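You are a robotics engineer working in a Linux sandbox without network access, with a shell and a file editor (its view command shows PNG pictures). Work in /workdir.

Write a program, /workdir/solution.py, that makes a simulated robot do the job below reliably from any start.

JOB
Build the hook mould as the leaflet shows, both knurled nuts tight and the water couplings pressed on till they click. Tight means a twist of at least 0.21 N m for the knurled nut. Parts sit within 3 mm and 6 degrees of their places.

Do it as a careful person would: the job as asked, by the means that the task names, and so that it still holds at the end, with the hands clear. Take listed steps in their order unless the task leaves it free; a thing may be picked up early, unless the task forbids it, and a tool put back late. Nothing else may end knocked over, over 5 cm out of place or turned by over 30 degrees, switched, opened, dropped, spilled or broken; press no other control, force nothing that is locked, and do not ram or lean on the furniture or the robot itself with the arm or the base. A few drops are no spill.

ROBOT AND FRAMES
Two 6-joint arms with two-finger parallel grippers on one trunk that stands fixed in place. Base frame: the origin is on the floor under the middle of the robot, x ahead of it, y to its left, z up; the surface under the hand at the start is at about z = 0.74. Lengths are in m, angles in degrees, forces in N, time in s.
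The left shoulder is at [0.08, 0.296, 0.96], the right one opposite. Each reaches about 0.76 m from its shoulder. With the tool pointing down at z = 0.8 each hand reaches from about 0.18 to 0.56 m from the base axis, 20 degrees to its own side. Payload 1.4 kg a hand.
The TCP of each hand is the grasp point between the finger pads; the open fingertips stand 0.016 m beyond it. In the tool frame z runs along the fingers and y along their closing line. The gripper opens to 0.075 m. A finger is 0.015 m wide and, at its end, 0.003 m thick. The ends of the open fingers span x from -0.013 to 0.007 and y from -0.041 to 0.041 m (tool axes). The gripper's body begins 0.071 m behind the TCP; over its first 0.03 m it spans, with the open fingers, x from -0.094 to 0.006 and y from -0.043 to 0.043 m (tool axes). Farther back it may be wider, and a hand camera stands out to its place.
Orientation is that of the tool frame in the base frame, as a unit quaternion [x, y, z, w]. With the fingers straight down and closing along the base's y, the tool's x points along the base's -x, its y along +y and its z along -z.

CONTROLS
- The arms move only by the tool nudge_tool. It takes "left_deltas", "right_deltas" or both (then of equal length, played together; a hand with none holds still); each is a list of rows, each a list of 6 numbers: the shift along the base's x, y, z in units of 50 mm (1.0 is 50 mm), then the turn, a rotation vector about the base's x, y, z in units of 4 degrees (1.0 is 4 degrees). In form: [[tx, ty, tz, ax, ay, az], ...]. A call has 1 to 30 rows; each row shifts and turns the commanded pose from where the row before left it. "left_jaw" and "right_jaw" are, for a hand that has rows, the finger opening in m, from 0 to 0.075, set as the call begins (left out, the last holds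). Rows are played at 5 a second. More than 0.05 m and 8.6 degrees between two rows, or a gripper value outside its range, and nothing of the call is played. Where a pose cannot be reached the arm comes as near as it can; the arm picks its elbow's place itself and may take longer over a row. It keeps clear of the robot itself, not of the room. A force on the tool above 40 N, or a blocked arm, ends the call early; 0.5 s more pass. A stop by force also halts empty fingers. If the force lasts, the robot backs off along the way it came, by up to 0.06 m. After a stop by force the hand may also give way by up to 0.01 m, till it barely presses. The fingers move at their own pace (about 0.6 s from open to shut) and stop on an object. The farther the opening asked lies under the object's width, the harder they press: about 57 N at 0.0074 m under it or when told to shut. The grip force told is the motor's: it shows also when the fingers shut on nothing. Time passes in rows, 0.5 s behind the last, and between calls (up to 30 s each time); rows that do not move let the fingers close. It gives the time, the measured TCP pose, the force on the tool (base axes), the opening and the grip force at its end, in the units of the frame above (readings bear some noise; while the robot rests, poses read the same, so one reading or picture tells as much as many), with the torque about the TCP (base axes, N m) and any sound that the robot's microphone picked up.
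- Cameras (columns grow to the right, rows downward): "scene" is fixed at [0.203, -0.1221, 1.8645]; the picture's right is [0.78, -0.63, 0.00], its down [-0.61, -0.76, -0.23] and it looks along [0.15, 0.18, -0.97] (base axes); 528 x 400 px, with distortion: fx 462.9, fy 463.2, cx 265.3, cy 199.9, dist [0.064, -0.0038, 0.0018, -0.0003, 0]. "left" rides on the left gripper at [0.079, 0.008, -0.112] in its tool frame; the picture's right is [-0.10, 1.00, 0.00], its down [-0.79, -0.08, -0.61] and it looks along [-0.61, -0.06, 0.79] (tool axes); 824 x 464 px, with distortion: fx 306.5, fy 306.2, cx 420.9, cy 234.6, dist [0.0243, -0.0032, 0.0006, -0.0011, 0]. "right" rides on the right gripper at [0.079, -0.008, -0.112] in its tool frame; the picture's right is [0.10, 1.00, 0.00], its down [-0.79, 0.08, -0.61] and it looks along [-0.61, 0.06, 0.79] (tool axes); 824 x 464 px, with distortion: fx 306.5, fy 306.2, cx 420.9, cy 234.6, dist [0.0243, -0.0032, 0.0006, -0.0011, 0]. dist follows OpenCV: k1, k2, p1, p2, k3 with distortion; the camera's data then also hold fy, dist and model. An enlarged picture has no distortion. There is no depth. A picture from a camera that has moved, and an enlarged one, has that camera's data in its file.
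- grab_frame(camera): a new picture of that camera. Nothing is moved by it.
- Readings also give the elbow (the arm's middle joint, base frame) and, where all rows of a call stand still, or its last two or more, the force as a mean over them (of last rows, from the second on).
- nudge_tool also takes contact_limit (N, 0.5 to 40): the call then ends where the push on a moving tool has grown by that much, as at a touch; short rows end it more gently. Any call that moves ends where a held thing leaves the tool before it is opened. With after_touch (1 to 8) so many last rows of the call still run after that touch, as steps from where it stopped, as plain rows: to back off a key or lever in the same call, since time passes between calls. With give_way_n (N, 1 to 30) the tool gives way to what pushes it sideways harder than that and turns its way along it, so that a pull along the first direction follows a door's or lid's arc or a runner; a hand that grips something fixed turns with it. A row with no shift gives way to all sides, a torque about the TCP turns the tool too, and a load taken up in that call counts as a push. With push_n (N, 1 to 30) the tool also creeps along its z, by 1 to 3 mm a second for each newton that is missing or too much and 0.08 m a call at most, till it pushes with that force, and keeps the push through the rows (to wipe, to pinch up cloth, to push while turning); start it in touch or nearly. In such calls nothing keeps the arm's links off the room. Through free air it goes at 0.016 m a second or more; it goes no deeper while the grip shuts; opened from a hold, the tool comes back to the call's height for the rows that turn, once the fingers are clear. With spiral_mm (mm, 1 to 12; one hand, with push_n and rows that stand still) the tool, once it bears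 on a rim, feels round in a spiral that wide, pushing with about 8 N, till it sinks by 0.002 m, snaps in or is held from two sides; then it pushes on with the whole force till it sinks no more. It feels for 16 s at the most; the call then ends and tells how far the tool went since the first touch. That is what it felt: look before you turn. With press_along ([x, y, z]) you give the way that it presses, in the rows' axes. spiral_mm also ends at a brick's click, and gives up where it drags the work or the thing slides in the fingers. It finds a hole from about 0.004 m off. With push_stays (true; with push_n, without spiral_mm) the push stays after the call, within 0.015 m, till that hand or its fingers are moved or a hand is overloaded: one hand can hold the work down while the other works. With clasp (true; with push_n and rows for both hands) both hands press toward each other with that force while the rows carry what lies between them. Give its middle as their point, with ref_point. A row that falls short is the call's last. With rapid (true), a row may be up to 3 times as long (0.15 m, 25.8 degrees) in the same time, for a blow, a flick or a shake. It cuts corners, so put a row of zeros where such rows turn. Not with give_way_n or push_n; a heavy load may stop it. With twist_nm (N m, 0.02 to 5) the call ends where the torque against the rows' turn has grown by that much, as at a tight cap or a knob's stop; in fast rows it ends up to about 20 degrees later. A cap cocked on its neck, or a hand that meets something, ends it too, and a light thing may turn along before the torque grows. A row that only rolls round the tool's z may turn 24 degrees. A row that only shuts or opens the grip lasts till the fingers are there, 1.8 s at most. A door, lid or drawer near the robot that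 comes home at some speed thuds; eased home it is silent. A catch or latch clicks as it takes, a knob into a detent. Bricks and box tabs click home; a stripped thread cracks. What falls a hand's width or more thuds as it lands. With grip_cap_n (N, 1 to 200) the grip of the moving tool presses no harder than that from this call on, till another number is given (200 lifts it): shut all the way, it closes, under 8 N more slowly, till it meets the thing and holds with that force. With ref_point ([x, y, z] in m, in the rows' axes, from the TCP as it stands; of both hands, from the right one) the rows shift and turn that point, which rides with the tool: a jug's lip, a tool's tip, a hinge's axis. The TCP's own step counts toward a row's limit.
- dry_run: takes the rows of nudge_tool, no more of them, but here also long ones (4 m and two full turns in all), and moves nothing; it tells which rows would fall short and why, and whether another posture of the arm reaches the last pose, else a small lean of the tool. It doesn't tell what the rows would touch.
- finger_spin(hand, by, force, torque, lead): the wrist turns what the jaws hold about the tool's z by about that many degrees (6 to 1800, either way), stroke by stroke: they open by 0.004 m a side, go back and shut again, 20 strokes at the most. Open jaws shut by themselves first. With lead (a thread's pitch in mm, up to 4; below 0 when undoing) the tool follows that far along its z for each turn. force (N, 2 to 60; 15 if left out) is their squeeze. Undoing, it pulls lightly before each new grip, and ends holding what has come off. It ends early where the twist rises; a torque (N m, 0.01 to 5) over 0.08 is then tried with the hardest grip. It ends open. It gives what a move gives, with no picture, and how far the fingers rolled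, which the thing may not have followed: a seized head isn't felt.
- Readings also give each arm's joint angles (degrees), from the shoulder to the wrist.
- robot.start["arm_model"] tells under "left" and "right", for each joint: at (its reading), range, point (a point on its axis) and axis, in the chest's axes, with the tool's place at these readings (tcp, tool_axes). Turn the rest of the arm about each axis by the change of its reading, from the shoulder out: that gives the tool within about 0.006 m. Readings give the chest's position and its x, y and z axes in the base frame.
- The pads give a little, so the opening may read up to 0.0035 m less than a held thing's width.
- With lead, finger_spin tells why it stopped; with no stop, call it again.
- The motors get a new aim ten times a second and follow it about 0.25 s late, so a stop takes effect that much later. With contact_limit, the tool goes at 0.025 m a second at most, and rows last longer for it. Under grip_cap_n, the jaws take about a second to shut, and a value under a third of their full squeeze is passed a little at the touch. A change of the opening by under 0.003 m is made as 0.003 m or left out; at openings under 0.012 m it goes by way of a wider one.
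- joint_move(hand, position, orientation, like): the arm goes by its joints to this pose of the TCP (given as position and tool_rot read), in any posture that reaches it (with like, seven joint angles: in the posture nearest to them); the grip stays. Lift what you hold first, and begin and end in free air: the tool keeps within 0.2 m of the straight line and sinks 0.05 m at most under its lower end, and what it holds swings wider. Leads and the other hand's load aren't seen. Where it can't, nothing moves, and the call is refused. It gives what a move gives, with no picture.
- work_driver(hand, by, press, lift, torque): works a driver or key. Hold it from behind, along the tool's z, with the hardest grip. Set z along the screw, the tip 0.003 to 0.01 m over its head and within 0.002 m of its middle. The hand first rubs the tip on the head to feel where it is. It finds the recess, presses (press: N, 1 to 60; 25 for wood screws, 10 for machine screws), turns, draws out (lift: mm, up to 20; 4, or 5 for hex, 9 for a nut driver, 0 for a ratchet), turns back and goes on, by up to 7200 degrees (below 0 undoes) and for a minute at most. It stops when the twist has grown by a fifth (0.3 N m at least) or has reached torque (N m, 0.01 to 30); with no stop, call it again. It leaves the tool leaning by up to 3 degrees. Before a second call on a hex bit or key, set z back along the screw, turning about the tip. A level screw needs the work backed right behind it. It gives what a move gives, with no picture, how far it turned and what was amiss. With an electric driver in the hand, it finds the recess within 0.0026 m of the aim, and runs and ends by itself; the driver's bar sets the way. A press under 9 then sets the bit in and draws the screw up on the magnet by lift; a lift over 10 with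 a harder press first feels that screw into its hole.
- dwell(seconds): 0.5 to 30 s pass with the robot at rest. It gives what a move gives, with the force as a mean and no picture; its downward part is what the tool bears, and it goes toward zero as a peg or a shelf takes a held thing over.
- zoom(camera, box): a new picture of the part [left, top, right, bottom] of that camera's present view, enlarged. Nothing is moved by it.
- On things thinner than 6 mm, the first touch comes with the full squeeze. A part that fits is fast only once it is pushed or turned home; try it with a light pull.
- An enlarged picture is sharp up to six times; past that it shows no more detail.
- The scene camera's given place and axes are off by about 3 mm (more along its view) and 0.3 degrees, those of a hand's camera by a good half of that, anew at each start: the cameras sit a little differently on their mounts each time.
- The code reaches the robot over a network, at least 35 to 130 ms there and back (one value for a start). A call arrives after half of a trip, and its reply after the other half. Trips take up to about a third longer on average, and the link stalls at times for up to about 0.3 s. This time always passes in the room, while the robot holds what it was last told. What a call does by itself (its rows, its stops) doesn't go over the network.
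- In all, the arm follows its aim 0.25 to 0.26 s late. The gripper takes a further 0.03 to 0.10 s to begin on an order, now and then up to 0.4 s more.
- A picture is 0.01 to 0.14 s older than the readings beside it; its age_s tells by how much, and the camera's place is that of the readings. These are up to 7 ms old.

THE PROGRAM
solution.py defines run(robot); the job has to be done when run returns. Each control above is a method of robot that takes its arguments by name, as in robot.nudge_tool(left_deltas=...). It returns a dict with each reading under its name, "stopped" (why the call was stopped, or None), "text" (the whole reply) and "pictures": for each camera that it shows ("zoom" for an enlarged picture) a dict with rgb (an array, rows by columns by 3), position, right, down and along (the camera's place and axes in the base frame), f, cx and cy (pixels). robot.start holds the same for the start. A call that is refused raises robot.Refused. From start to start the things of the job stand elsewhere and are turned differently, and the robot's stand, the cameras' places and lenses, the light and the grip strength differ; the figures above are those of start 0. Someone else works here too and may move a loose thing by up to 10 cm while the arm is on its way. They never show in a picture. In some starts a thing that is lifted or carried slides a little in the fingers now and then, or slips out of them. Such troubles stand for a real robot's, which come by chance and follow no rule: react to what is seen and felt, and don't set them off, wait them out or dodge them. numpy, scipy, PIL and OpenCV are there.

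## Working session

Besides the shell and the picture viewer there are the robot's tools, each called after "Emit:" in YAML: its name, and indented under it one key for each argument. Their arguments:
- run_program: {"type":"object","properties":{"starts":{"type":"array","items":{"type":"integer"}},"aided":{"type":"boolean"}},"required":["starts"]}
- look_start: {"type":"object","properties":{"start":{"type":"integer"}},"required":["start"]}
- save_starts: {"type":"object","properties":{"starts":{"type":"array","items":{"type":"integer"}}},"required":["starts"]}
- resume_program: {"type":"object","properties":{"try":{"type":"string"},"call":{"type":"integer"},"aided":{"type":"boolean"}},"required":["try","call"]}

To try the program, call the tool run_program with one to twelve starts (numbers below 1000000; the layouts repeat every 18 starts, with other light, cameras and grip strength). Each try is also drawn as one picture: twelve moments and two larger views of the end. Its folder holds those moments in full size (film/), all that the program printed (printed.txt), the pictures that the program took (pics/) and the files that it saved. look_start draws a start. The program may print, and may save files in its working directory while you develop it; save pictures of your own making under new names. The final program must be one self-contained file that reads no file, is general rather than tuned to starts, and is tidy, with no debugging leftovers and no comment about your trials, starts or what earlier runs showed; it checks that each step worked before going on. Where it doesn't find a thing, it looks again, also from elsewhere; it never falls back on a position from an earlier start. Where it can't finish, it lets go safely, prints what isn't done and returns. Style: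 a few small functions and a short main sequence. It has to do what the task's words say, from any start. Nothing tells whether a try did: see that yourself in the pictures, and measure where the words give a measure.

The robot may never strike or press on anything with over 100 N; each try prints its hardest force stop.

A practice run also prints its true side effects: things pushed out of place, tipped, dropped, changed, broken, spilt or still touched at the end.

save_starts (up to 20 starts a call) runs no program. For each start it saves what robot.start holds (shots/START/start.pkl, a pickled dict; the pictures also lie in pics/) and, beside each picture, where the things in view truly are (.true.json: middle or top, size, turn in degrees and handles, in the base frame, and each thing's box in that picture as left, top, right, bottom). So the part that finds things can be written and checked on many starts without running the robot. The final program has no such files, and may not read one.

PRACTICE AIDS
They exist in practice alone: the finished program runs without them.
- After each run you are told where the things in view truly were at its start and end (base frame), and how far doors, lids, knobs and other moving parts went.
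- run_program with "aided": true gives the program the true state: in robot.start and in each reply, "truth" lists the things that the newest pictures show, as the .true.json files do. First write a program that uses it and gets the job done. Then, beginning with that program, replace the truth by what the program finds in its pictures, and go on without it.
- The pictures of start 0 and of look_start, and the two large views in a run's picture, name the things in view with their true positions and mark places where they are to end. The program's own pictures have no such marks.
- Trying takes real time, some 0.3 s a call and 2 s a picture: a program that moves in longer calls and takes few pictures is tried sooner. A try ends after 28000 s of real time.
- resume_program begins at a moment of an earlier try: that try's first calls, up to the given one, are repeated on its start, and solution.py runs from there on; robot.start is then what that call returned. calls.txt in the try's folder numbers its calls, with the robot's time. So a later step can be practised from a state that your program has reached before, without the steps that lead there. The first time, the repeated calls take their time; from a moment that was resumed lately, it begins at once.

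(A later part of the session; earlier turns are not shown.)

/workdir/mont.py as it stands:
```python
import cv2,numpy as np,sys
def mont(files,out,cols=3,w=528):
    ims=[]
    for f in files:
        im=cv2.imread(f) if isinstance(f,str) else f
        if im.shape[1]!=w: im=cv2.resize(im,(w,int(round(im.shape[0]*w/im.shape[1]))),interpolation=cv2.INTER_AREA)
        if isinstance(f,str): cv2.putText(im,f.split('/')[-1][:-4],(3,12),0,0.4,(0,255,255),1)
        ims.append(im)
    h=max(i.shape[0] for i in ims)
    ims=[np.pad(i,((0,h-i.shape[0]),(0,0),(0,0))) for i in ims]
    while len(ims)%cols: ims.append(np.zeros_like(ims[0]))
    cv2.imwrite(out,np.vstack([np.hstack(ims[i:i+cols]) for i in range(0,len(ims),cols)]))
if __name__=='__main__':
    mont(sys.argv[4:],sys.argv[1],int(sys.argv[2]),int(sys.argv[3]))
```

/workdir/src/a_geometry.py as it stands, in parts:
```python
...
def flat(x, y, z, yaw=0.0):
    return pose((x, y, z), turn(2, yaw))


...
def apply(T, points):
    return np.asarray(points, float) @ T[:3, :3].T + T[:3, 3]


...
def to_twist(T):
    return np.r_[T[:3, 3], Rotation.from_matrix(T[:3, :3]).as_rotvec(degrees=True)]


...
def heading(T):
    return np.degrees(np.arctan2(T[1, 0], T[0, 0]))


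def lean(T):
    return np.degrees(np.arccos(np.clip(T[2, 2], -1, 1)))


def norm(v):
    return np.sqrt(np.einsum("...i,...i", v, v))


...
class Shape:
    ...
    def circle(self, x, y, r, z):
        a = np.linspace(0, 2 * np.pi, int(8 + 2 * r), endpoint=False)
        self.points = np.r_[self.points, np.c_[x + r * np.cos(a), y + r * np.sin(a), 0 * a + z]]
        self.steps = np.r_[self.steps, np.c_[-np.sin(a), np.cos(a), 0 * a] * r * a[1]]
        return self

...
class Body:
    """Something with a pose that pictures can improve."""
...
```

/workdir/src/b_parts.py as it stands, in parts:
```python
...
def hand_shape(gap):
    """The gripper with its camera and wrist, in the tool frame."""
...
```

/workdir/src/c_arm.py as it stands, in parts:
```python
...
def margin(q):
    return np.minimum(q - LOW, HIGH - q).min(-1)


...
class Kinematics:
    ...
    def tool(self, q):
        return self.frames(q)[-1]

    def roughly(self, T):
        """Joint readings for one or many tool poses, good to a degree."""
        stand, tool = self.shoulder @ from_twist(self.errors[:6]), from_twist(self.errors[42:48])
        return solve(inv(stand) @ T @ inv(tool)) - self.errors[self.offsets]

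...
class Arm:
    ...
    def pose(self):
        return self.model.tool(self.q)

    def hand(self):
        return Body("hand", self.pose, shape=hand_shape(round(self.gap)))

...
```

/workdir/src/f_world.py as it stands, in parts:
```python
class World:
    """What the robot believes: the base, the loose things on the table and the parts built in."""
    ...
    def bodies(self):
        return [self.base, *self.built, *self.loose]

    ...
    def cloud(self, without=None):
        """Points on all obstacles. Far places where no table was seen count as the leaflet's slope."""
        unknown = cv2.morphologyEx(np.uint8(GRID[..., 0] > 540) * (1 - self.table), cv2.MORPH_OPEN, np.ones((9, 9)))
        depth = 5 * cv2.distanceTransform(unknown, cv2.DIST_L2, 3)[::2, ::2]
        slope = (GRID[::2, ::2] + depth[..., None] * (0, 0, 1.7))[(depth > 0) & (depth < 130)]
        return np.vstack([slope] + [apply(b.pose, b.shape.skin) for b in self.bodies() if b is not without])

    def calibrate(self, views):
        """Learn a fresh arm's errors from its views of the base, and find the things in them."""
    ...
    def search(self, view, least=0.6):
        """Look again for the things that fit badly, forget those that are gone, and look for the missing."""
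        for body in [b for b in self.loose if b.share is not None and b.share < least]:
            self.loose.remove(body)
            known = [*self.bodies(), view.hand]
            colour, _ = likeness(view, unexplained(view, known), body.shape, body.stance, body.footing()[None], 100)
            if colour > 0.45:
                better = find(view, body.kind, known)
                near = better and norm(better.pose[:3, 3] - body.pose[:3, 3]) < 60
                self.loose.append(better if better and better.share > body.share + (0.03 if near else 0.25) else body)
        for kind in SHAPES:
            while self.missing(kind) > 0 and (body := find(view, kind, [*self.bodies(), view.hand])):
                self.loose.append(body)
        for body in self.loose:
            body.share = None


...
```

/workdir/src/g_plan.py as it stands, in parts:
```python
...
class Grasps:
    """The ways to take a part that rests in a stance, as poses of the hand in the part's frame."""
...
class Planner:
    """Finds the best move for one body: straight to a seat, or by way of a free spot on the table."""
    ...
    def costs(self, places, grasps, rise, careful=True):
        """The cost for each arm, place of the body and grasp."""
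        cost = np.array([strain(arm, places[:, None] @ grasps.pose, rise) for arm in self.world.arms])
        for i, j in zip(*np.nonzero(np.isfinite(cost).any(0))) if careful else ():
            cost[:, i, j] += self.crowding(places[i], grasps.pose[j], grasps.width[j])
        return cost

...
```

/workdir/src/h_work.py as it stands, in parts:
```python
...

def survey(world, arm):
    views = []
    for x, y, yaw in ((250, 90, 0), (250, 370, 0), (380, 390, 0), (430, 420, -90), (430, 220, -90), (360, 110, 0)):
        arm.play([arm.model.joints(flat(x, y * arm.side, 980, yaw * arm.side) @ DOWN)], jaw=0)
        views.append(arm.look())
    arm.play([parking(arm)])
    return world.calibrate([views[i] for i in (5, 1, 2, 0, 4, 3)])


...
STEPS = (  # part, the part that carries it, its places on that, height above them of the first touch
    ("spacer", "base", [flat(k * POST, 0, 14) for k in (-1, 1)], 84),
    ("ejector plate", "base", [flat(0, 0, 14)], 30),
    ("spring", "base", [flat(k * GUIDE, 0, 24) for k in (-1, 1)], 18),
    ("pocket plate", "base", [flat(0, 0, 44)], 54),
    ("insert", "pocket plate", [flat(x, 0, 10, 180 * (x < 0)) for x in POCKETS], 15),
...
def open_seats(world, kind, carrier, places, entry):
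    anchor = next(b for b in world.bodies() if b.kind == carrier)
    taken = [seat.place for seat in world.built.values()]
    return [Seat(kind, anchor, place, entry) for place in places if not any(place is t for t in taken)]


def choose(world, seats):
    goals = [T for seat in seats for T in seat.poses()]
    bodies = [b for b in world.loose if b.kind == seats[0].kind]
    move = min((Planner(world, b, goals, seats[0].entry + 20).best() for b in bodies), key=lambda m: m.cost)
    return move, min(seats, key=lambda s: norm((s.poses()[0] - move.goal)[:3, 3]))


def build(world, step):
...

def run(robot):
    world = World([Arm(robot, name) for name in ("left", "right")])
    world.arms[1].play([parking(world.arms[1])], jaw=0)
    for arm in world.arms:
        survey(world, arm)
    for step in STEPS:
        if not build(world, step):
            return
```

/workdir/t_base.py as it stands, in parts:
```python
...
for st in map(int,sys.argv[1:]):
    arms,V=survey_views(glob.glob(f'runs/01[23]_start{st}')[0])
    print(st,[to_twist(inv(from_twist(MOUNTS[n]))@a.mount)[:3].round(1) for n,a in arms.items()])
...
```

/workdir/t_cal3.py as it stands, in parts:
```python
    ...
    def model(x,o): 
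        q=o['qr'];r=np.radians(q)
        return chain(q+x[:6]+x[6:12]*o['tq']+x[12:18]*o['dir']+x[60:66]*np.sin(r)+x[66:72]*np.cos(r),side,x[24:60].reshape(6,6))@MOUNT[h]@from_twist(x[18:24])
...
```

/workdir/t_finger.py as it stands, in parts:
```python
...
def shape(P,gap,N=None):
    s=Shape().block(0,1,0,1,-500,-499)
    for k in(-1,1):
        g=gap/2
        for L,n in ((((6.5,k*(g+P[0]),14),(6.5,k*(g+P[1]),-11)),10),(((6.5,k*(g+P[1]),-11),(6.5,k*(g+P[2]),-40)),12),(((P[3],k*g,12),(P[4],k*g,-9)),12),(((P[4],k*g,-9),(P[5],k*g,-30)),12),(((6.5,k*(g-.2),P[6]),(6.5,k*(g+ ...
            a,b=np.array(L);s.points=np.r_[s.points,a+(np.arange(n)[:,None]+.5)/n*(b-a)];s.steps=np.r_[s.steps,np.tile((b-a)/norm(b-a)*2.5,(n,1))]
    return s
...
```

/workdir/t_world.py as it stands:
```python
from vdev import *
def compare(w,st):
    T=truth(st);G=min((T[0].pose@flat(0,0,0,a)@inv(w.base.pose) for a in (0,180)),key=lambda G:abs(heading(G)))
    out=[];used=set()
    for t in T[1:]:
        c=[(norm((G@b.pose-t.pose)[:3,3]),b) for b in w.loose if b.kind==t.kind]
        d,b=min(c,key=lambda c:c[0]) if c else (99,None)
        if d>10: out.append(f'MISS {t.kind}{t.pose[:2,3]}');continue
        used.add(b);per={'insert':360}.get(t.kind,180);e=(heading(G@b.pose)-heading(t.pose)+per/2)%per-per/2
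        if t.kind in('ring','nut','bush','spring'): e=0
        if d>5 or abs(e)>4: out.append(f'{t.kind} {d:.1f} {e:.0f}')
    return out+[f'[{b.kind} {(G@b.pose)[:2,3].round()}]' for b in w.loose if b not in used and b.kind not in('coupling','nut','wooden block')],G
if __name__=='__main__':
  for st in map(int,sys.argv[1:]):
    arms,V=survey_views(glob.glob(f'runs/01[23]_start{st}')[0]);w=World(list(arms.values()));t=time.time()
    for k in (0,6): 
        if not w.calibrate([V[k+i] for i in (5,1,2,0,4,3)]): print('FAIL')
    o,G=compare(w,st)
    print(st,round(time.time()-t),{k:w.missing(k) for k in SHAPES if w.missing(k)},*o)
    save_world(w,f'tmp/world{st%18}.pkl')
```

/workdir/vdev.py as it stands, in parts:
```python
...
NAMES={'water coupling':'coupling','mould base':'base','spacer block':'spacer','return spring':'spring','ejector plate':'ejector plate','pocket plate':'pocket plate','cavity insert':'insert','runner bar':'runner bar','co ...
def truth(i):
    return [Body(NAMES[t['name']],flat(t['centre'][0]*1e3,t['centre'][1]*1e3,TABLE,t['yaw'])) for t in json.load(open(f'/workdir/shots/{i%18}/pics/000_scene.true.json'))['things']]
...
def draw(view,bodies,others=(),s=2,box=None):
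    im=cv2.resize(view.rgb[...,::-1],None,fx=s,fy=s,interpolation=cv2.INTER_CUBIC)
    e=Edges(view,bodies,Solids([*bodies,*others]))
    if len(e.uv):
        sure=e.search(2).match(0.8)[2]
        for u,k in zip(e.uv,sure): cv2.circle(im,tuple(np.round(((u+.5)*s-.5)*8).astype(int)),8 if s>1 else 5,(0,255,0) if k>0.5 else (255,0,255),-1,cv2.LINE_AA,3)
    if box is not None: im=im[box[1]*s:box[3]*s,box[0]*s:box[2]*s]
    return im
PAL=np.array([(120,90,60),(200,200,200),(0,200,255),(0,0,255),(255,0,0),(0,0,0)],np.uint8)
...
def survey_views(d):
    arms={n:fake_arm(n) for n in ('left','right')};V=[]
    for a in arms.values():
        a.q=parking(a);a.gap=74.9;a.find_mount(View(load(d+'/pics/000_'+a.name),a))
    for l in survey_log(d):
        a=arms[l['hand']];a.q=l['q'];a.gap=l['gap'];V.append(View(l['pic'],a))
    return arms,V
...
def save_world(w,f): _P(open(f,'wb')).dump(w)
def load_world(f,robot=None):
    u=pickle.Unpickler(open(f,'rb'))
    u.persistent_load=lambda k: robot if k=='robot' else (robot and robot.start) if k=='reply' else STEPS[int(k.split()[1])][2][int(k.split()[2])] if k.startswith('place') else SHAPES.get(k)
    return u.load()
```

View /workdir/tmp/z.png

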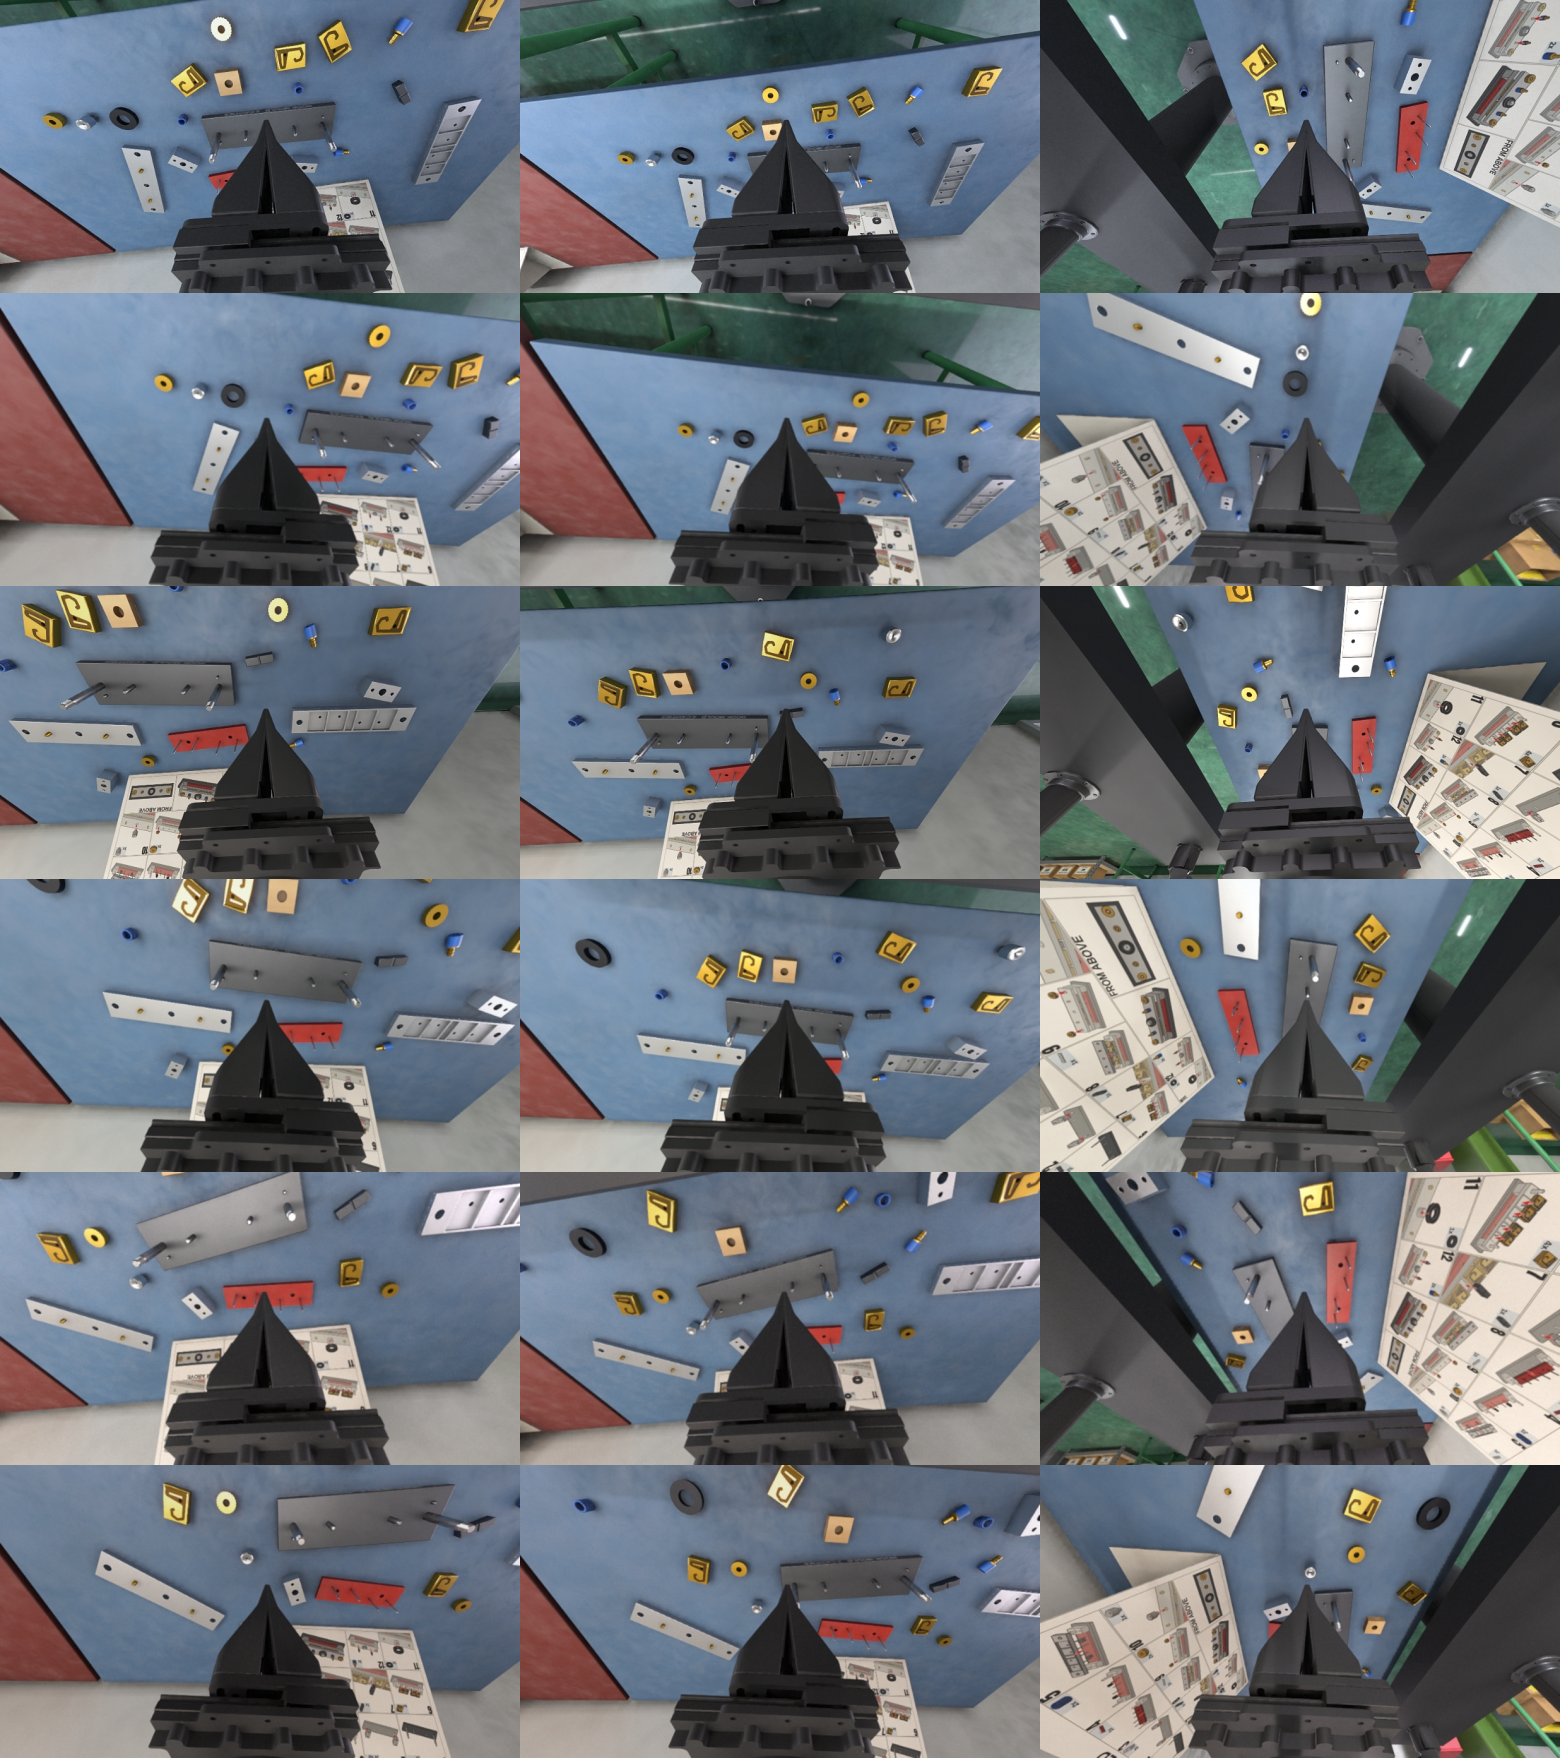

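```bash
cd /workdir
cat > harness.py <<'E'
from vdev import *
import vdev
class Counted:
    def __init__(s,robot): s.robot,s.n,s.start,s.Refused,s.last,s.truth=robot,0,robot.start,robot.Refused,robot.start,[]
    def __getattr__(s,name):
        def call(**k):
            r=getattr(s.robot,name)(**k);s.n+=1;s.last=r
            if r.get('truth') is not None and name=='grab_frame': s.truth=r['truth']
            if r.get('stopped') or 'short' in r['text'] or 'ound' in r['text'] or name not in('nudge_tool','grab_frame'): log('  !',name,r.get('stopped'),brief(r['text']))
            return r
        return call
def brief(t): return ' | '.join(l for l in t.split('\n') if not l.startswith(('left_','right_','chest','time_s')))[:400]
def fmt(x): return f'{x:.2f}' if isinstance(x,float) else '('+' '.join(f'{v:.1f}' for v in x)+')' if isinstance(x,(tuple,np.ndarray)) else str(x)
def log(*a): print(R.n,*map(fmt,a),file=LOG,flush=True)
def true_pose(w,b):
    T=R.truth['things'] if isinstance(R.truth,dict) else R.truth
    if not T: return ''
    base=[t for t in T if t['name']=='mould base'];B=getattr(w,'tb',None)
    if base: B=w.tb=flat(base[0]['centre'][0]*1e3,base[0]['centre'][1]*1e3,TABLE,base[0]['yaw'])
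    if B is None: return ''
    G=min((w.base.pose@flat(0,0,0,a)@inv(B) for a in (0,180)),key=lambda G:abs(heading(G)))
    c=apply(b.pose,(0,0,b.shape.high[2]/2));L=[(apply(G,np.array(t['centre'])*1e3)-c,t) for t in T if NAMES.get(t['name'])==b.kind]
    if not L: return ''
    d,t=min(L,key=lambda x:norm(x[0]));return 'true'+fmt(np.r_[d,(t['yaw']+heading(G)-heading(b.pose)+90)%180-90 if TURNS[b.kind] else 0,t['tilt']-lean(b.pose)])
def seen(w,view,bodies,res,share):
    b=view.arm.held or getattr(w,'focus',None);a=view.arm
    log('  look',a.name[0],f'{share:.2f}/{sum(res.seen.values()):.0f}','hand',to_twist(inv(a.model.tool(view.q))@view.hand.pose),*([b.kind,f'{res.share[b]:.2f}/{res.seen[b]:.0f}',true_pose(w,b)] if b in bodies else []),*[f'{x.kind}:{res.share[x]:.2f}' for x in bodies if res.share[x]<0.45 and res.seen[x]>10])
    cv2.imwrite(f'ov/{R.n:04d}.jpg',draw(view,bodies,[view.hand],2))
def mark(w,k):
    save_world(w,f'w_{R.n}_{R.last["time_s"]:.1f}.pkl');log('MARK',k,f't={R.last["time_s"]:.0f} cpu={time.process_time():.0f}')
def plan(w,m):
    w.focus=m.body;H=m.body.pose@m.grasp
    log('PLAN',m.arm.name,m.body.kind,m.body.pose[:2,3],'cost',float(m.cost),'w',m.width,'tilt',round(180-lean(H)),'to',m.goal[:2,3],'stage' if m.stance is not None else '', 'tilt',round(180-lean(m.goal@m.grasp)))
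def call(a):
    FT.append((R.n,a.name,a.aim.copy(),a.q.copy(),a.reply[a.name+'_ft_force'],a.reply[a.name+'_moment'],a.held and a.held.kind))
    if np.abs(a.aim-a.q).max()>5: log('  lag',a.aim-a.q,a.q)
FT=[]
def go(robot,main=None):
    global R,LOG
    R=Counted(robot);LOG=open('log.txt','w');os.makedirs('ov',exist_ok=True)
    vdev.NOTE,vdev.SEEN,vdev.MARK,vdev.PLAN,vdev.CALL=log,seen,mark,plan,call
    vdev.print=lambda *a:(log('PRINT',*a),print(R.n,*a))
    try:
        if robot.start['time_s']>0:
            st=os.getcwd().split('start')[-1].split('_')[0];t=robot.start['time_s']
            f=min(sorted(glob.glob(f'/workdir/runs/*_start{st}*/w_*.pkl'),reverse=True),key=lambda f:abs(float(f[:-4].split('_')[-1])-t))
            log('resume',f,t);R.n=int(f.split('_')[-2]);w=load_world(f,R)
            (main or vdev.assemble)(w)
        else: vdev.run(R)
    finally: pickle.dump(FT,open('ft.pkl','wb'));log('END cpu',time.process_time())
E
cat > solution.py <<'E'
import sys
sys.path.insert(0,'/workdir')
import harness
def run(robot): harness.go(robot)
E
python3 - <<'E'
p='/workdir/src/h_work.py';s=open(p).read()
s=s.replace('''def run(robot):''','''def assemble(world):
    for step in STEPS:
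        if not build(world, step):
            return


def run(robot):''').replace('''        survey(world, arm)
    for step in STEPS:
        if not build(world, step):
            return
''','''        survey(world, arm) or survey(world, arm)
    assemble(world)
''')
open(p,'w').write(s)
E
cat > t_plan.py <<'E'
from vdev import *
for i in map(int,sys.argv[1:]):
    w=load_world(f'tmp/world{i}.pkl');t=time.time();out=[]
    for step in STEPS:
        for _ in range(12):
            seats=open_seats(w,*step)
            if not seats or not any(b.kind==step[0] for b in w.loose): break
            m,seat=choose(w,seats);b=m.body
            out.append(f"{b.kind[:3]}{m.arm.name[0].upper()}{m.cost:.0f}/{round(180-lean(b.pose@m.grasp))}"+('' if m.stance is None else 'D>' if m.drags else '>')+('h' if 'plate' in b.kind and m.width not in(50,56) else ''))
            if not np.isfinite(m.cost): m.stance=None;out[-1]+=str(b.pose[:2,3].round())
            b.pose=m.goal
            if m.stance is None: w.loose.remove(b);w.built[b]=seat
            else: b.stance=m.stance
    print(i,f'{time.time()-t:.0f}s',*out)
E
sed -i 's/^if __name__/if __name__/' t_world.py; python3 t_world.py 40 41 47 ; (python3 t_plan.py 0 1 2 3 4 5 6 7 8 > tmp/a.txt 2>&1 &  python3 t_plan.py 9 10 11 12 13 14 15 16 17 > tmp/b.txt 2>&1; wait; cat tmp/a.txt tmp/b.txt)
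```

```text
40 19 {'coupling': 1}
41 9 {'pocket plate': 1, 'cover plate': 1} MISS pocket plate[378. 475.] MISS cover plate[ 512. -303.]
47 12 {}
0 6s spaL0/0 spaL0/10 ejeL0/10 sprL0/0 sprL1/20 pocL1/20 insL1/10 insR1/10 insL2/10 insL5/50 runL2/10 covR1/20 nutL0/0 nutR1/20 busL0/0 rinR1/20 couL3/50 couL3/30
1 8s spaR0/10 spaL0/10 ejeL4/30h sprL1/30 sprR3/40 pocL8/40h insR1/20 insL1/10 insL6/20> insR2/10 insLinf/40[708. 294.] runLinf/40[626. -92.] covR10/20D>h covR1/20 nutR0/0 nutL2/40 busR0/10 rinR1/20 couL3/50 couL6/0> couL3/30
2 6s spaR0/10 spaL1/20 ejeR4/40h sprR0/0 sprR1/20 pocL3/40 insR1/10 insR2/30 insR2/10 insL5/0> insR2/10 runR2/10 covR1/20 nutR0/0 nutL1/20 busR0/10 rinR1/30 couL3/30 couL9/40> couL3/30
3 7s spaL0/0 spaR0/0 ejeR1/10 sprL0/0 sprR0/0 pocL0/10 insR1/10 insL1/10 insR2/10 insR2/0 runL0/10 covR0/0 nutR0/0 nutL0/0 busR1/20 rinR0/10 couL6/0> couR3/50 couR7/10> couR3/30
4 4s spaR1/30 spaL2/30 ejeL6/50h sprL0/0 sprL1/20 pocL2/30 insL1/10 insL2/30 insL2/10 insL2/10 runL2/10 covR4/50 nutL0/10 nutR1/20 busR2/40 rinL2/40 couL4/20
Traceback (most recent call last):
  File "/workdir/t_plan.py", line 6, in <module>
    seats=open_seats(w,*step)
  File "/workdir/src/h_work.py", line 197, in open_seats
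    anchor = next(b for b in world.bodies() if b.kind == carrier)
StopIteration
9 5s spaL0/10 spaR0/10 ejeR2/30 sprR0/0 sprL3/40 pocL1/20 insR1/10 insL1/20 insL3/10 insR7/20> insL2/10 runL2/10 covR1/10 nutR0/0 nutL0/0 busR0/10 rinR0/10 couL4/20 couL5/10
10 7s spaL1/20 spaR1/30 ejeR5/40h sprR1/20 sprLinf/40[675. -23.] pocL8/40h insR2/30 insR2/10 insR3/40 insL4/40 runL3/40 covR1/30 nutR0/10 nutL1/20 busR1/20 rinR1/20 couL3/30 couL6/0> couL3/30
11 6s spaL0/10 spaR2/40 ejeR4/30 sprR0/0 sprR1/20 pocL1/20 insR1/10 insR1/20 insR2/10 insL2/10 runR1/10 covR0/0 nutR0/0 nutR1/20 busL1/20 rinR0/10 couL3/30 couL7/20> couR3/50
12 6s spaL0/0 spaR0/10 ejeL2/30 sprL0/0 sprL1/20 pocL0/0 insL1/10 insL1/10 insL2/10 insR2/10 runL0/10 covR1/20 nutR0/0 nutL1/20 busR1/10 rinR1/20 couL6/10 couL6/0> couR3/50
13 7s spaR0/10 spaL0/10 ejeL4/40h sprR3/40 sprL4/50 pocL8/30h insL1/10 insL2/10 insR2/10 insL2/20 runL1/20 covR1/20 nutR0/0 nutL0/10 busL0/10 rinR1/20 couL6/0> couR3/50 couL6/0> couL3/30
14 5s spaR0/10 spaL0/10 ejeL4/40h sprL0/0 sprR0/0 pocL2/40 insL1/10 insL2/10 insR2/10 insR5/10> insR2/10 runR3/20 covR1/20 nutR0/0 nutL0/10 busR1/20 rinR1/20 couL4/50
15 7s spaL0/10 spaR0/10 ejeR3/30h sprR0/0 sprL1/0 pocL1/20 insR1/10 insL1/10 insL2/20 insR2/10 runL1/20 covR9/20D>h covR0/10 nutR1/10 nutL1/30 busR0/0 rinR0/10 couL4/10 couL6/50
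16 5s spaL0/10 spaL2/40 ejeL3/20h sprR0/0 sprL0/0 pocL1/20 insR1/10 insL1/20 insR2/20 insR7/30> insL2/10 runR0/10 covR0/10 nutR0/0 nutL0/0 busR0/10 rinR0/10 couL3/30 couL4/50
17 5s spaR0/0 spaL0/10 ejeR0/0 sprR0/0 sprL0/0 pocL1/20 insR1/10 insL1/10 insL2/20 insR2/10 runR3/20 covR0/10 nutR0/0 nutL0/10 busR0/0 rinR0/10 couL3/30 couL3/30
```

```bash
cd /workdir; python3 t_plan.py 6 7 8; cat > t_why.py <<'E'
from vdev import *
import vdev
L=[]
vdev.FOUND=lambda *a:L.append(a)
st=int(sys.argv[1]);kinds=sys.argv[2].split(',')
arms,V=survey_views(glob.glob(f'runs/01[23]_start{st}')[0]);w=World(list(arms.values()))
for k in (0,6): w.calibrate([V[k+i] for i in (5,1,2,0,4,3)])
for v,kind,share,seen,col,bare,b in L:
    if any(k in kind for k in kinds) and share>0.4: print(V.index(v),kind,np.array([share,seen,col,bare]),b.pose[:2,3].round())
print([(b.kind,b.pose[:2,3].round()) for b in w.bodies()])
mont([draw(v,w.bodies(),[v.hand],1) for v in V[:6]],'tmp/z.png',3,660)
E
python3 t_why.py 41 pocket,cover
```

```text
6 5s spaL0/10 spaR1/20 ejeL4/30h sprL0/0 sprL1/20 pocL2/10 insL1/10 insL1/20 insL2/20 insR5/0> insR2/10 runL2/20 covR1/30 nutL0/0 nutR0/0 busR1/20 rinR1/20 couL3/50 couL4/20
7 7s spaL0/10 spaR0/10 ejeL0/10 sprR0/0 sprL1/30 pocL0/10 insL1/10 insL2/30 insL2/10 insR4/40 runR7/40> runR1/20 covR11/30D>h covR1/20 nutR0/0 nutL1/30 busR1/20 rinR1/20 couL3/50 couL3/30
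8 5s spaL0/10 spaR0/10 ejeL3/30 sprL0/0 sprR0/0 pocL1/10 insL1/10 insL2/10 insL2/20 insR2/30 runL0/10 covR1/20 nutR0/0 nutL0/0 busR0/10 rinR1/10 couL3/50 couL3/30
5 pocket plate [  0.45 319.07   0.87   0.6 ] [ 527. -284.]
5 pocket plate [  0.59 279.38   0.69   0.77] [366. 479.]
5 cover plate [  0.78 173.01   0.95   0.58] [ 532. -297.]
5 cover plate [  0.78 173.23   0.95   0.58] [ 530. -290.]
5 cover plate [  0.78 173.34   0.95   0.58] [ 530. -290.]
5 cover plate [  0.5  175.     0.93   0.58] [ 529. -290.]
6 pocket plate [  0.43 252.88   0.47   0.68] [367. 418.]
6 pocket plate [  0.42 229.37   0.48   0.73] [368. 436.]
6 pocket plate [  0.41 210.67   0.48   0.71] [368. 447.]
10 cover plate [ 0.63 93.67  0.59  0.74] [ 538. -292.]
10 cover plate [  0.53 104.94   0.54   0.75] [ 546. -278.]
[('base', array([351.,  42.])), ('ejector plate', array([486., 102.])), ('spacer', array([486., -38.])), ('insert', array([ 361., -248.])), ('insert', array([450., 258.])), ('runner bar', array([341., 243.])), ('nut', array([ 349., -171.])), ('nut', array([493., 338.])), ('spacer', array([206., 300.])), ('insert', array([208., -98.])), ('wooden block', array([260.,  -5.])), ('ring', array([ 241., -248.])), ('spring', array([225., 235.])), ('insert', array([226., 418.])), ('coupling', array([306., 294.])), ('coupling', array([210., 195.])), ('spring', array([ 269., -402.])), ('bush', array([ 429., -135.]))]
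```

View /workdir/tmp/z.png

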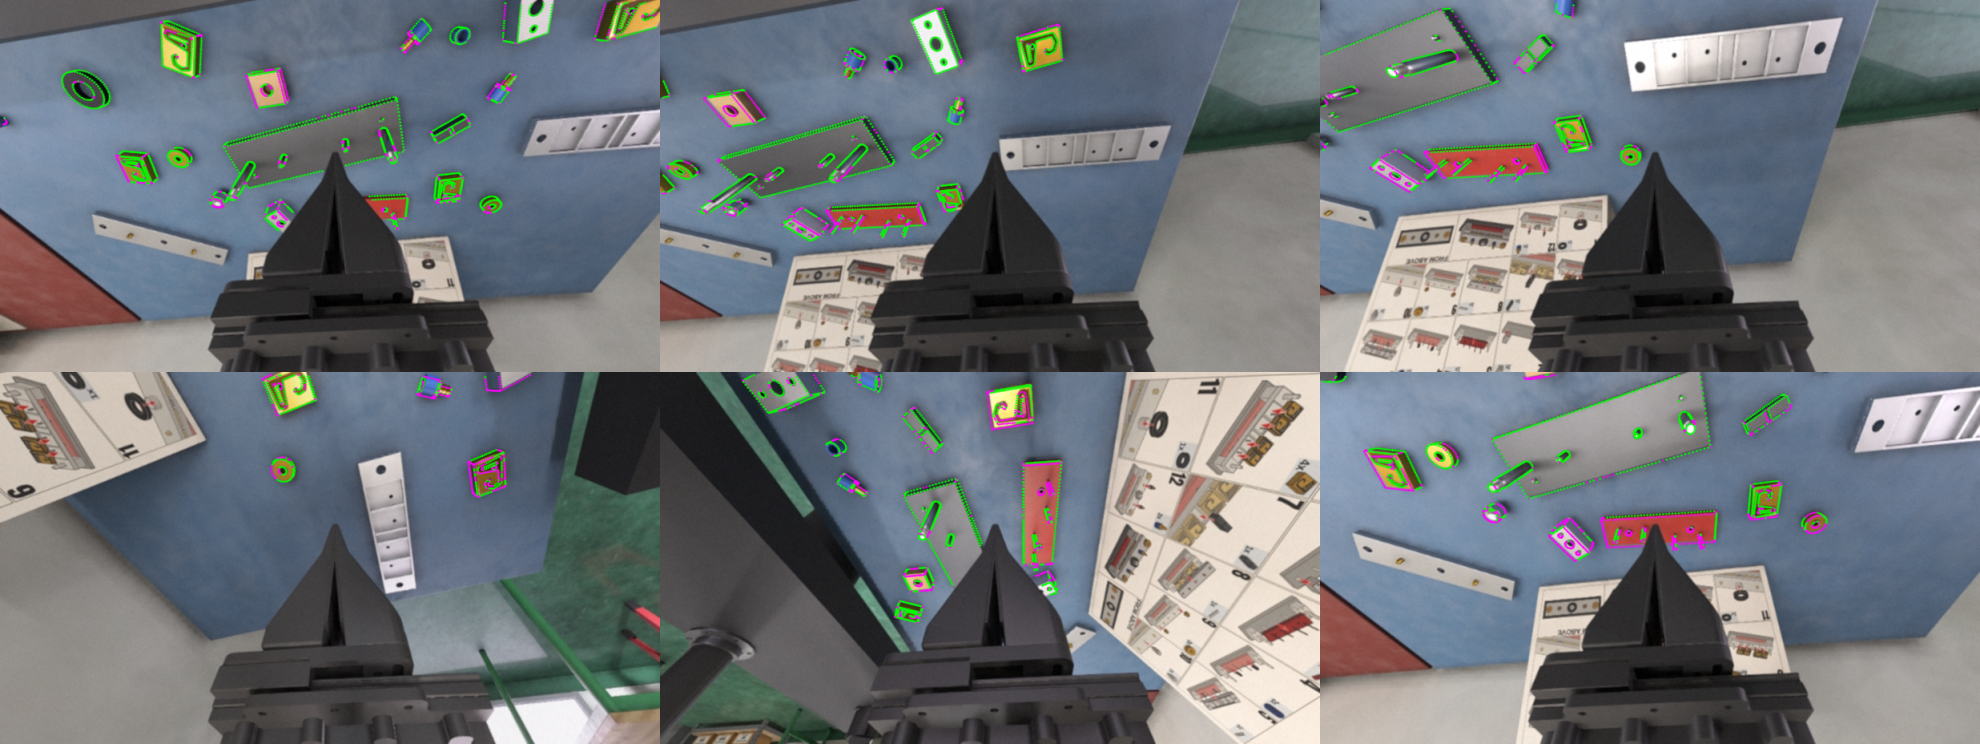

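```bash
cd /workdir; cat > t_wb.py <<'E'
from vdev import *
for st in range(36,54):
    arms,V=survey_views(glob.glob(f'runs/01[23]_start{st}')[0]);out=[]
    for k in (5,11):
        v=V[k];im=cv2.GaussianBlur(v.rgb.astype(np.float32),(0,0),2)
        hand=im[380:460,300:540].reshape(-1,3).mean(0)
        c=im/(im.sum(2,keepdims=True)+20);bl=c[...,2]-c[...,0];table=np.median(bl[bl>0.06])
        bright=im.sum(2)>np.percentile(im[:300].sum(2),99);bright[300:]=0
        out.append(np.r_[(hand[2]-hand[0])/hand.sum(),hand[1]/hand.sum(),hand.mean()/100,table,np.percentile(bl[bright],[50,80])])
    print(st,*out)
E
python3 t_wb.py; python3 - <<'E'
import sys;sys.path.insert(0,'/workdir')
from vdev import *
arms,V=survey_views(glob.glob(f'runs/01[23]_start41')[0])
mont([V[k].rgb[...,::-1] for k in (5,11,8)]+[PAL[V[k].tints] for k in (5,11,8)],'tmp/z.png',3,600)
E
```

```text
36 [-0.04  0.33  0.54  0.08 -0.03  0.  ] [-0.07  0.34  0.55  0.07 -0.05 -0.04]
37 [-0.05  0.33  0.53  0.08 -0.03 -0.02] [-0.04  0.33  0.47  0.08 -0.03 -0.01]
38 [-0.01  0.33  0.59  0.11 -0.01 -0.  ] [-0.04  0.33  0.52  0.09 -0.03 -0.02]
39 [0.03 0.33 0.59 0.15 0.01 0.01] [0.03 0.33 0.49 0.15 0.01 0.01]
40 [ 0.03  0.33  0.47  0.14 -0.01  0.02] [ 0.    0.33  0.43  0.12 -0.    0.01]
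41 [-0.02  0.33  0.5   0.1   0.    0.  ] [-0.03  0.33  0.43  0.1  -0.05 -0.02]
42 [0.01 0.33 0.69 0.12 0.   0.01] [0.02 0.33 0.65 0.14 0.   0.  ]
43 [-0.02  0.33  0.48  0.1  -0.02 -0.02] [0.01 0.33 0.47 0.12 0.   0.01]
44 [-0.02  0.33  0.61  0.1   0.    0.  ] [-0.04  0.33  0.41  0.09 -0.02 -0.01]
45 [-0.01  0.33  0.54  0.11 -0.   -0.  ] [0.   0.33 0.44 0.13 0.02 0.02]
46 [0.   0.34 0.52 0.11 0.   0.01] [-0.04  0.33  0.33  0.1  -0.01 -0.01]
47 [-0.01  0.33  0.5   0.11 -0.13 -0.1 ] [-0.02  0.33  0.42  0.11 -0.03  0.01]
48 [0.01 0.33 0.53 0.12 0.   0.01] [-0.02  0.33  0.37  0.1  -0.   -0.  ]
49 [-0.02  0.33  0.65  0.1  -0.01 -0.  ] [-0.05  0.33  0.39  0.08 -0.02 -0.02]
50 [-0.01  0.33  0.52  0.11 -0.01 -0.  ] [-0.01  0.33  0.48  0.11 -0.01 -0.  ]
51 [-0.02  0.33  0.57  0.1  -0.03 -0.01] [-0.02  0.33  0.41  0.11 -0.    0.  ]
52 [0.   0.33 0.56 0.12 0.   0.  ] [-0.01  0.33  0.52  0.11 -0.    0.  ]
53 [0.01 0.33 0.52 0.12 0.01 0.01] [0.02 0.33 0.47 0.13 0.   0.02]
```

View /workdir/tmp/z.png

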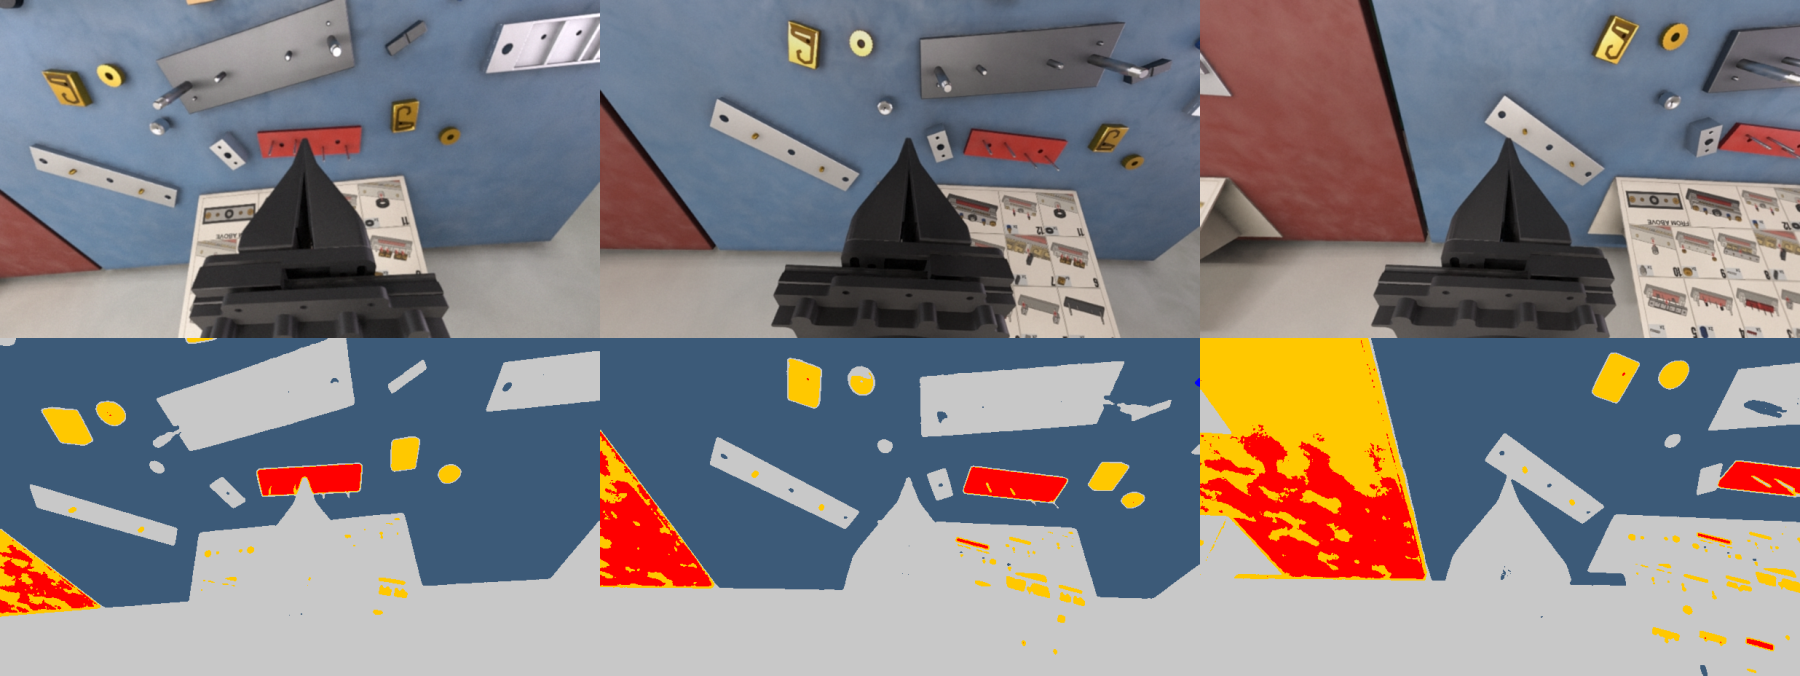

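```bash
cd /workdir; cat > t_why.py <<'E'
from vdev import *
import vdev
st=int(sys.argv[1]);kinds=sys.argv[2].split(',')
arms,V=survey_views(glob.glob(f'runs/01[23]_start{st}')[0]);w=World(list(arms.values()));ims=[]
def found(v,kind,share,seen,col,bare,b):
    if any(k in kind for k in kinds) and share>0.4: print('    ',kind,np.array([share,seen,col,bare]),b.pose[:2,3].round())
def seen(w,view,bodies,res,share):
    print(V.index(view),f'{share:.2f}/{sum(res.seen.values()):.0f}',to_twist(inv(view.arm.model.tool(view.q))@view.hand.pose),*[f'{x.kind}:{res.share[x]:.2f}' for x in bodies if res.share[x]<0.6 and res.seen[x]>10]);ims.append(draw(view,bodies,[view.hand],1))
vdev.FOUND,vdev.SEEN=found,seen
for k in (0,6): w.calibrate([V[k+i] for i in (5,1,2,0,4,3)])
mont(ims[6:],'tmp/z.png',3,600)
E
python3 t_why.py 41 pocket,cover
```

```text
5 0.71/241 [-7.71  3.93  0.1   0.93  1.83 -0.  ]
     pocket plate [  0.45 319.07   0.87   0.6 ] [ 527. -284.]
     pocket plate [  0.59 279.38   0.69   0.77] [366. 477.]
     cover plate [  0.78 173.01   0.95   0.58] [ 530. -290.]
     cover plate [  0.78 173.23   0.95   0.58] [ 530. -290.]
     cover plate [  0.78 173.34   0.95   0.58] [ 530. -290.]
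     cover plate [  0.5  175.     0.93   0.58] [ 529. -290.]
0 0.70/1019 [ 0.52 -5.1  -1.09  0.03 -0.3  -0.04]
3 0.63/539 [ 3.02  4.25 -0.82  0.06  0.08  0.06] coupling:0.50
2 0.71/1137 [ 0.57  1.51 -0.19  0.19 -0.59  0.05]
1 0.71/1400 [ 0.87 -1.92  0.31  0.05 -0.17  0.1 ] coupling:0.56 coupling:0.54
4 0.69/701 [ 1.56 -0.7   0.03  0.37  0.29 -0.15] coupling:0.39
11 0.74/1016 [-13.4   -1.21  -1.29  -0.99   1.05  -0.63] pocket plate:0.38
6 0.72/1097 [ 1.55 -3.51 -0.82  0.23  0.03 -0.05] coupling:0.59 coupling:0.57
     pocket plate [  0.43 252.88   0.47   0.68] [367. 418.]
     pocket plate [  0.42 229.37   0.48   0.73] [368. 436.]
     pocket plate [  0.41 210.67   0.48   0.71] [368. 447.]
9 0.69/184 [ 1.89  1.95 -0.29 -0.38 -0.03 -0.02]
8 0.72/662 [-0.99  0.16 -0.66  0.02 -0.35 -0.01]
7 0.71/874 [ 0.72  0.76 -0.79  0.03 -0.13 -0.18] cover plate:0.59 bush:0.56
10 0.71/471 [-0.74  0.23 -0.72 -0.21  0.39  0.23]
     cover plate [ 0.63 93.67  0.59  0.74] [ 538. -292.]
     cover plate [  0.53 104.94   0.54   0.75] [ 546. -278.]
```

```bash
cd /workdir; sed -i 's/if colour > 0.45:/if colour > 0.33:/' src/f_world.py; python3 t_world.py 41; python3 t_plan.py 5; cat > t_map.py <<'E'
from vdev import *
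def topview(w,hands=()):
    im=np.where(w.table[...,None]>0,(150,110,70),(30,30,30)).astype(np.uint8);im=cv2.resize(im,None,fx=3,fy=3,interpolation=0)
    c=w.cloud();px=lambda p:((p[:,:2]-GRID[0,0,:2])*.6).astype(int)
    for (u,v),z in zip(px(c),c[:,2]): cv2.circle(im,(u,v),1,(0,255-int(min(255,z-740)),255),-1)
    for h in hands:
        for k in h.shape.corners: cv2.polylines(im,[cv2.convexHull(px(apply(h.pose,k)).astype(np.int32))],True,(255,255,255))
    return np.ascontiguousarray(im.transpose(1,0,2)[::-1,::-1])
if __name__=='__main__':
  ims=[]
  for i,kind,xy in ((1,'insert',(708,294)),(1,'runner bar',(626,-92)),(10,'spring',(675,-23))):
    w=load_world(f'tmp/world{i}.pkl');b=min(w.loose,key=lambda b:norm(b.pose[:2,3]-xy));p=Planner(w,b,[w.base.pose],20);g=Grasps(b.kind,b.stance)
    c=p.costs(b.pose[None],g,HOVER,False);print(b.kind,heading(b.pose),np.isfinite(c).sum(),np.isfinite(p.costs(b.pose[None],g,HOVER)).sum(),[margin(a.model.roughly(b.pose@g.pose)).max() for a in w.arms])
    n=np.unravel_index(c.argmin(),c.shape)[2];ims.append(topview(w,[Body('hand',b.pose@g.pose[n],shape=hand_shape(40))]))
  mont(ims[1:],'tmp/z.png',2,768)
E
python3 t_map.py
```

```text
41 9 {}
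5 9s spaR0/10 spaL1/20 ejeL0/10 sprL0/0 sprR0/0 pocL0/0 insL1/10 insR1/10 insL2/10 insR5/0> insL2/10 runL1/10 covR0/10 nutR0/0 nutL0/0 busR0/0 rinR0/10 couL6/0> couL3/50 couR49/20> couR6/0> couL3/50
insert 51.6596123785073 0 0 [np.float64(-10.70984887363711), np.float64(-11.51103142764076)]
runner bar 147.56185783044484 0 0 [np.float64(-10.70984887363711), np.float64(1.3824072880657852)]
spring -0.013113673999864319 0 0 [np.float64(-11.22879510553036), np.float64(0.3831042702973768)]
```

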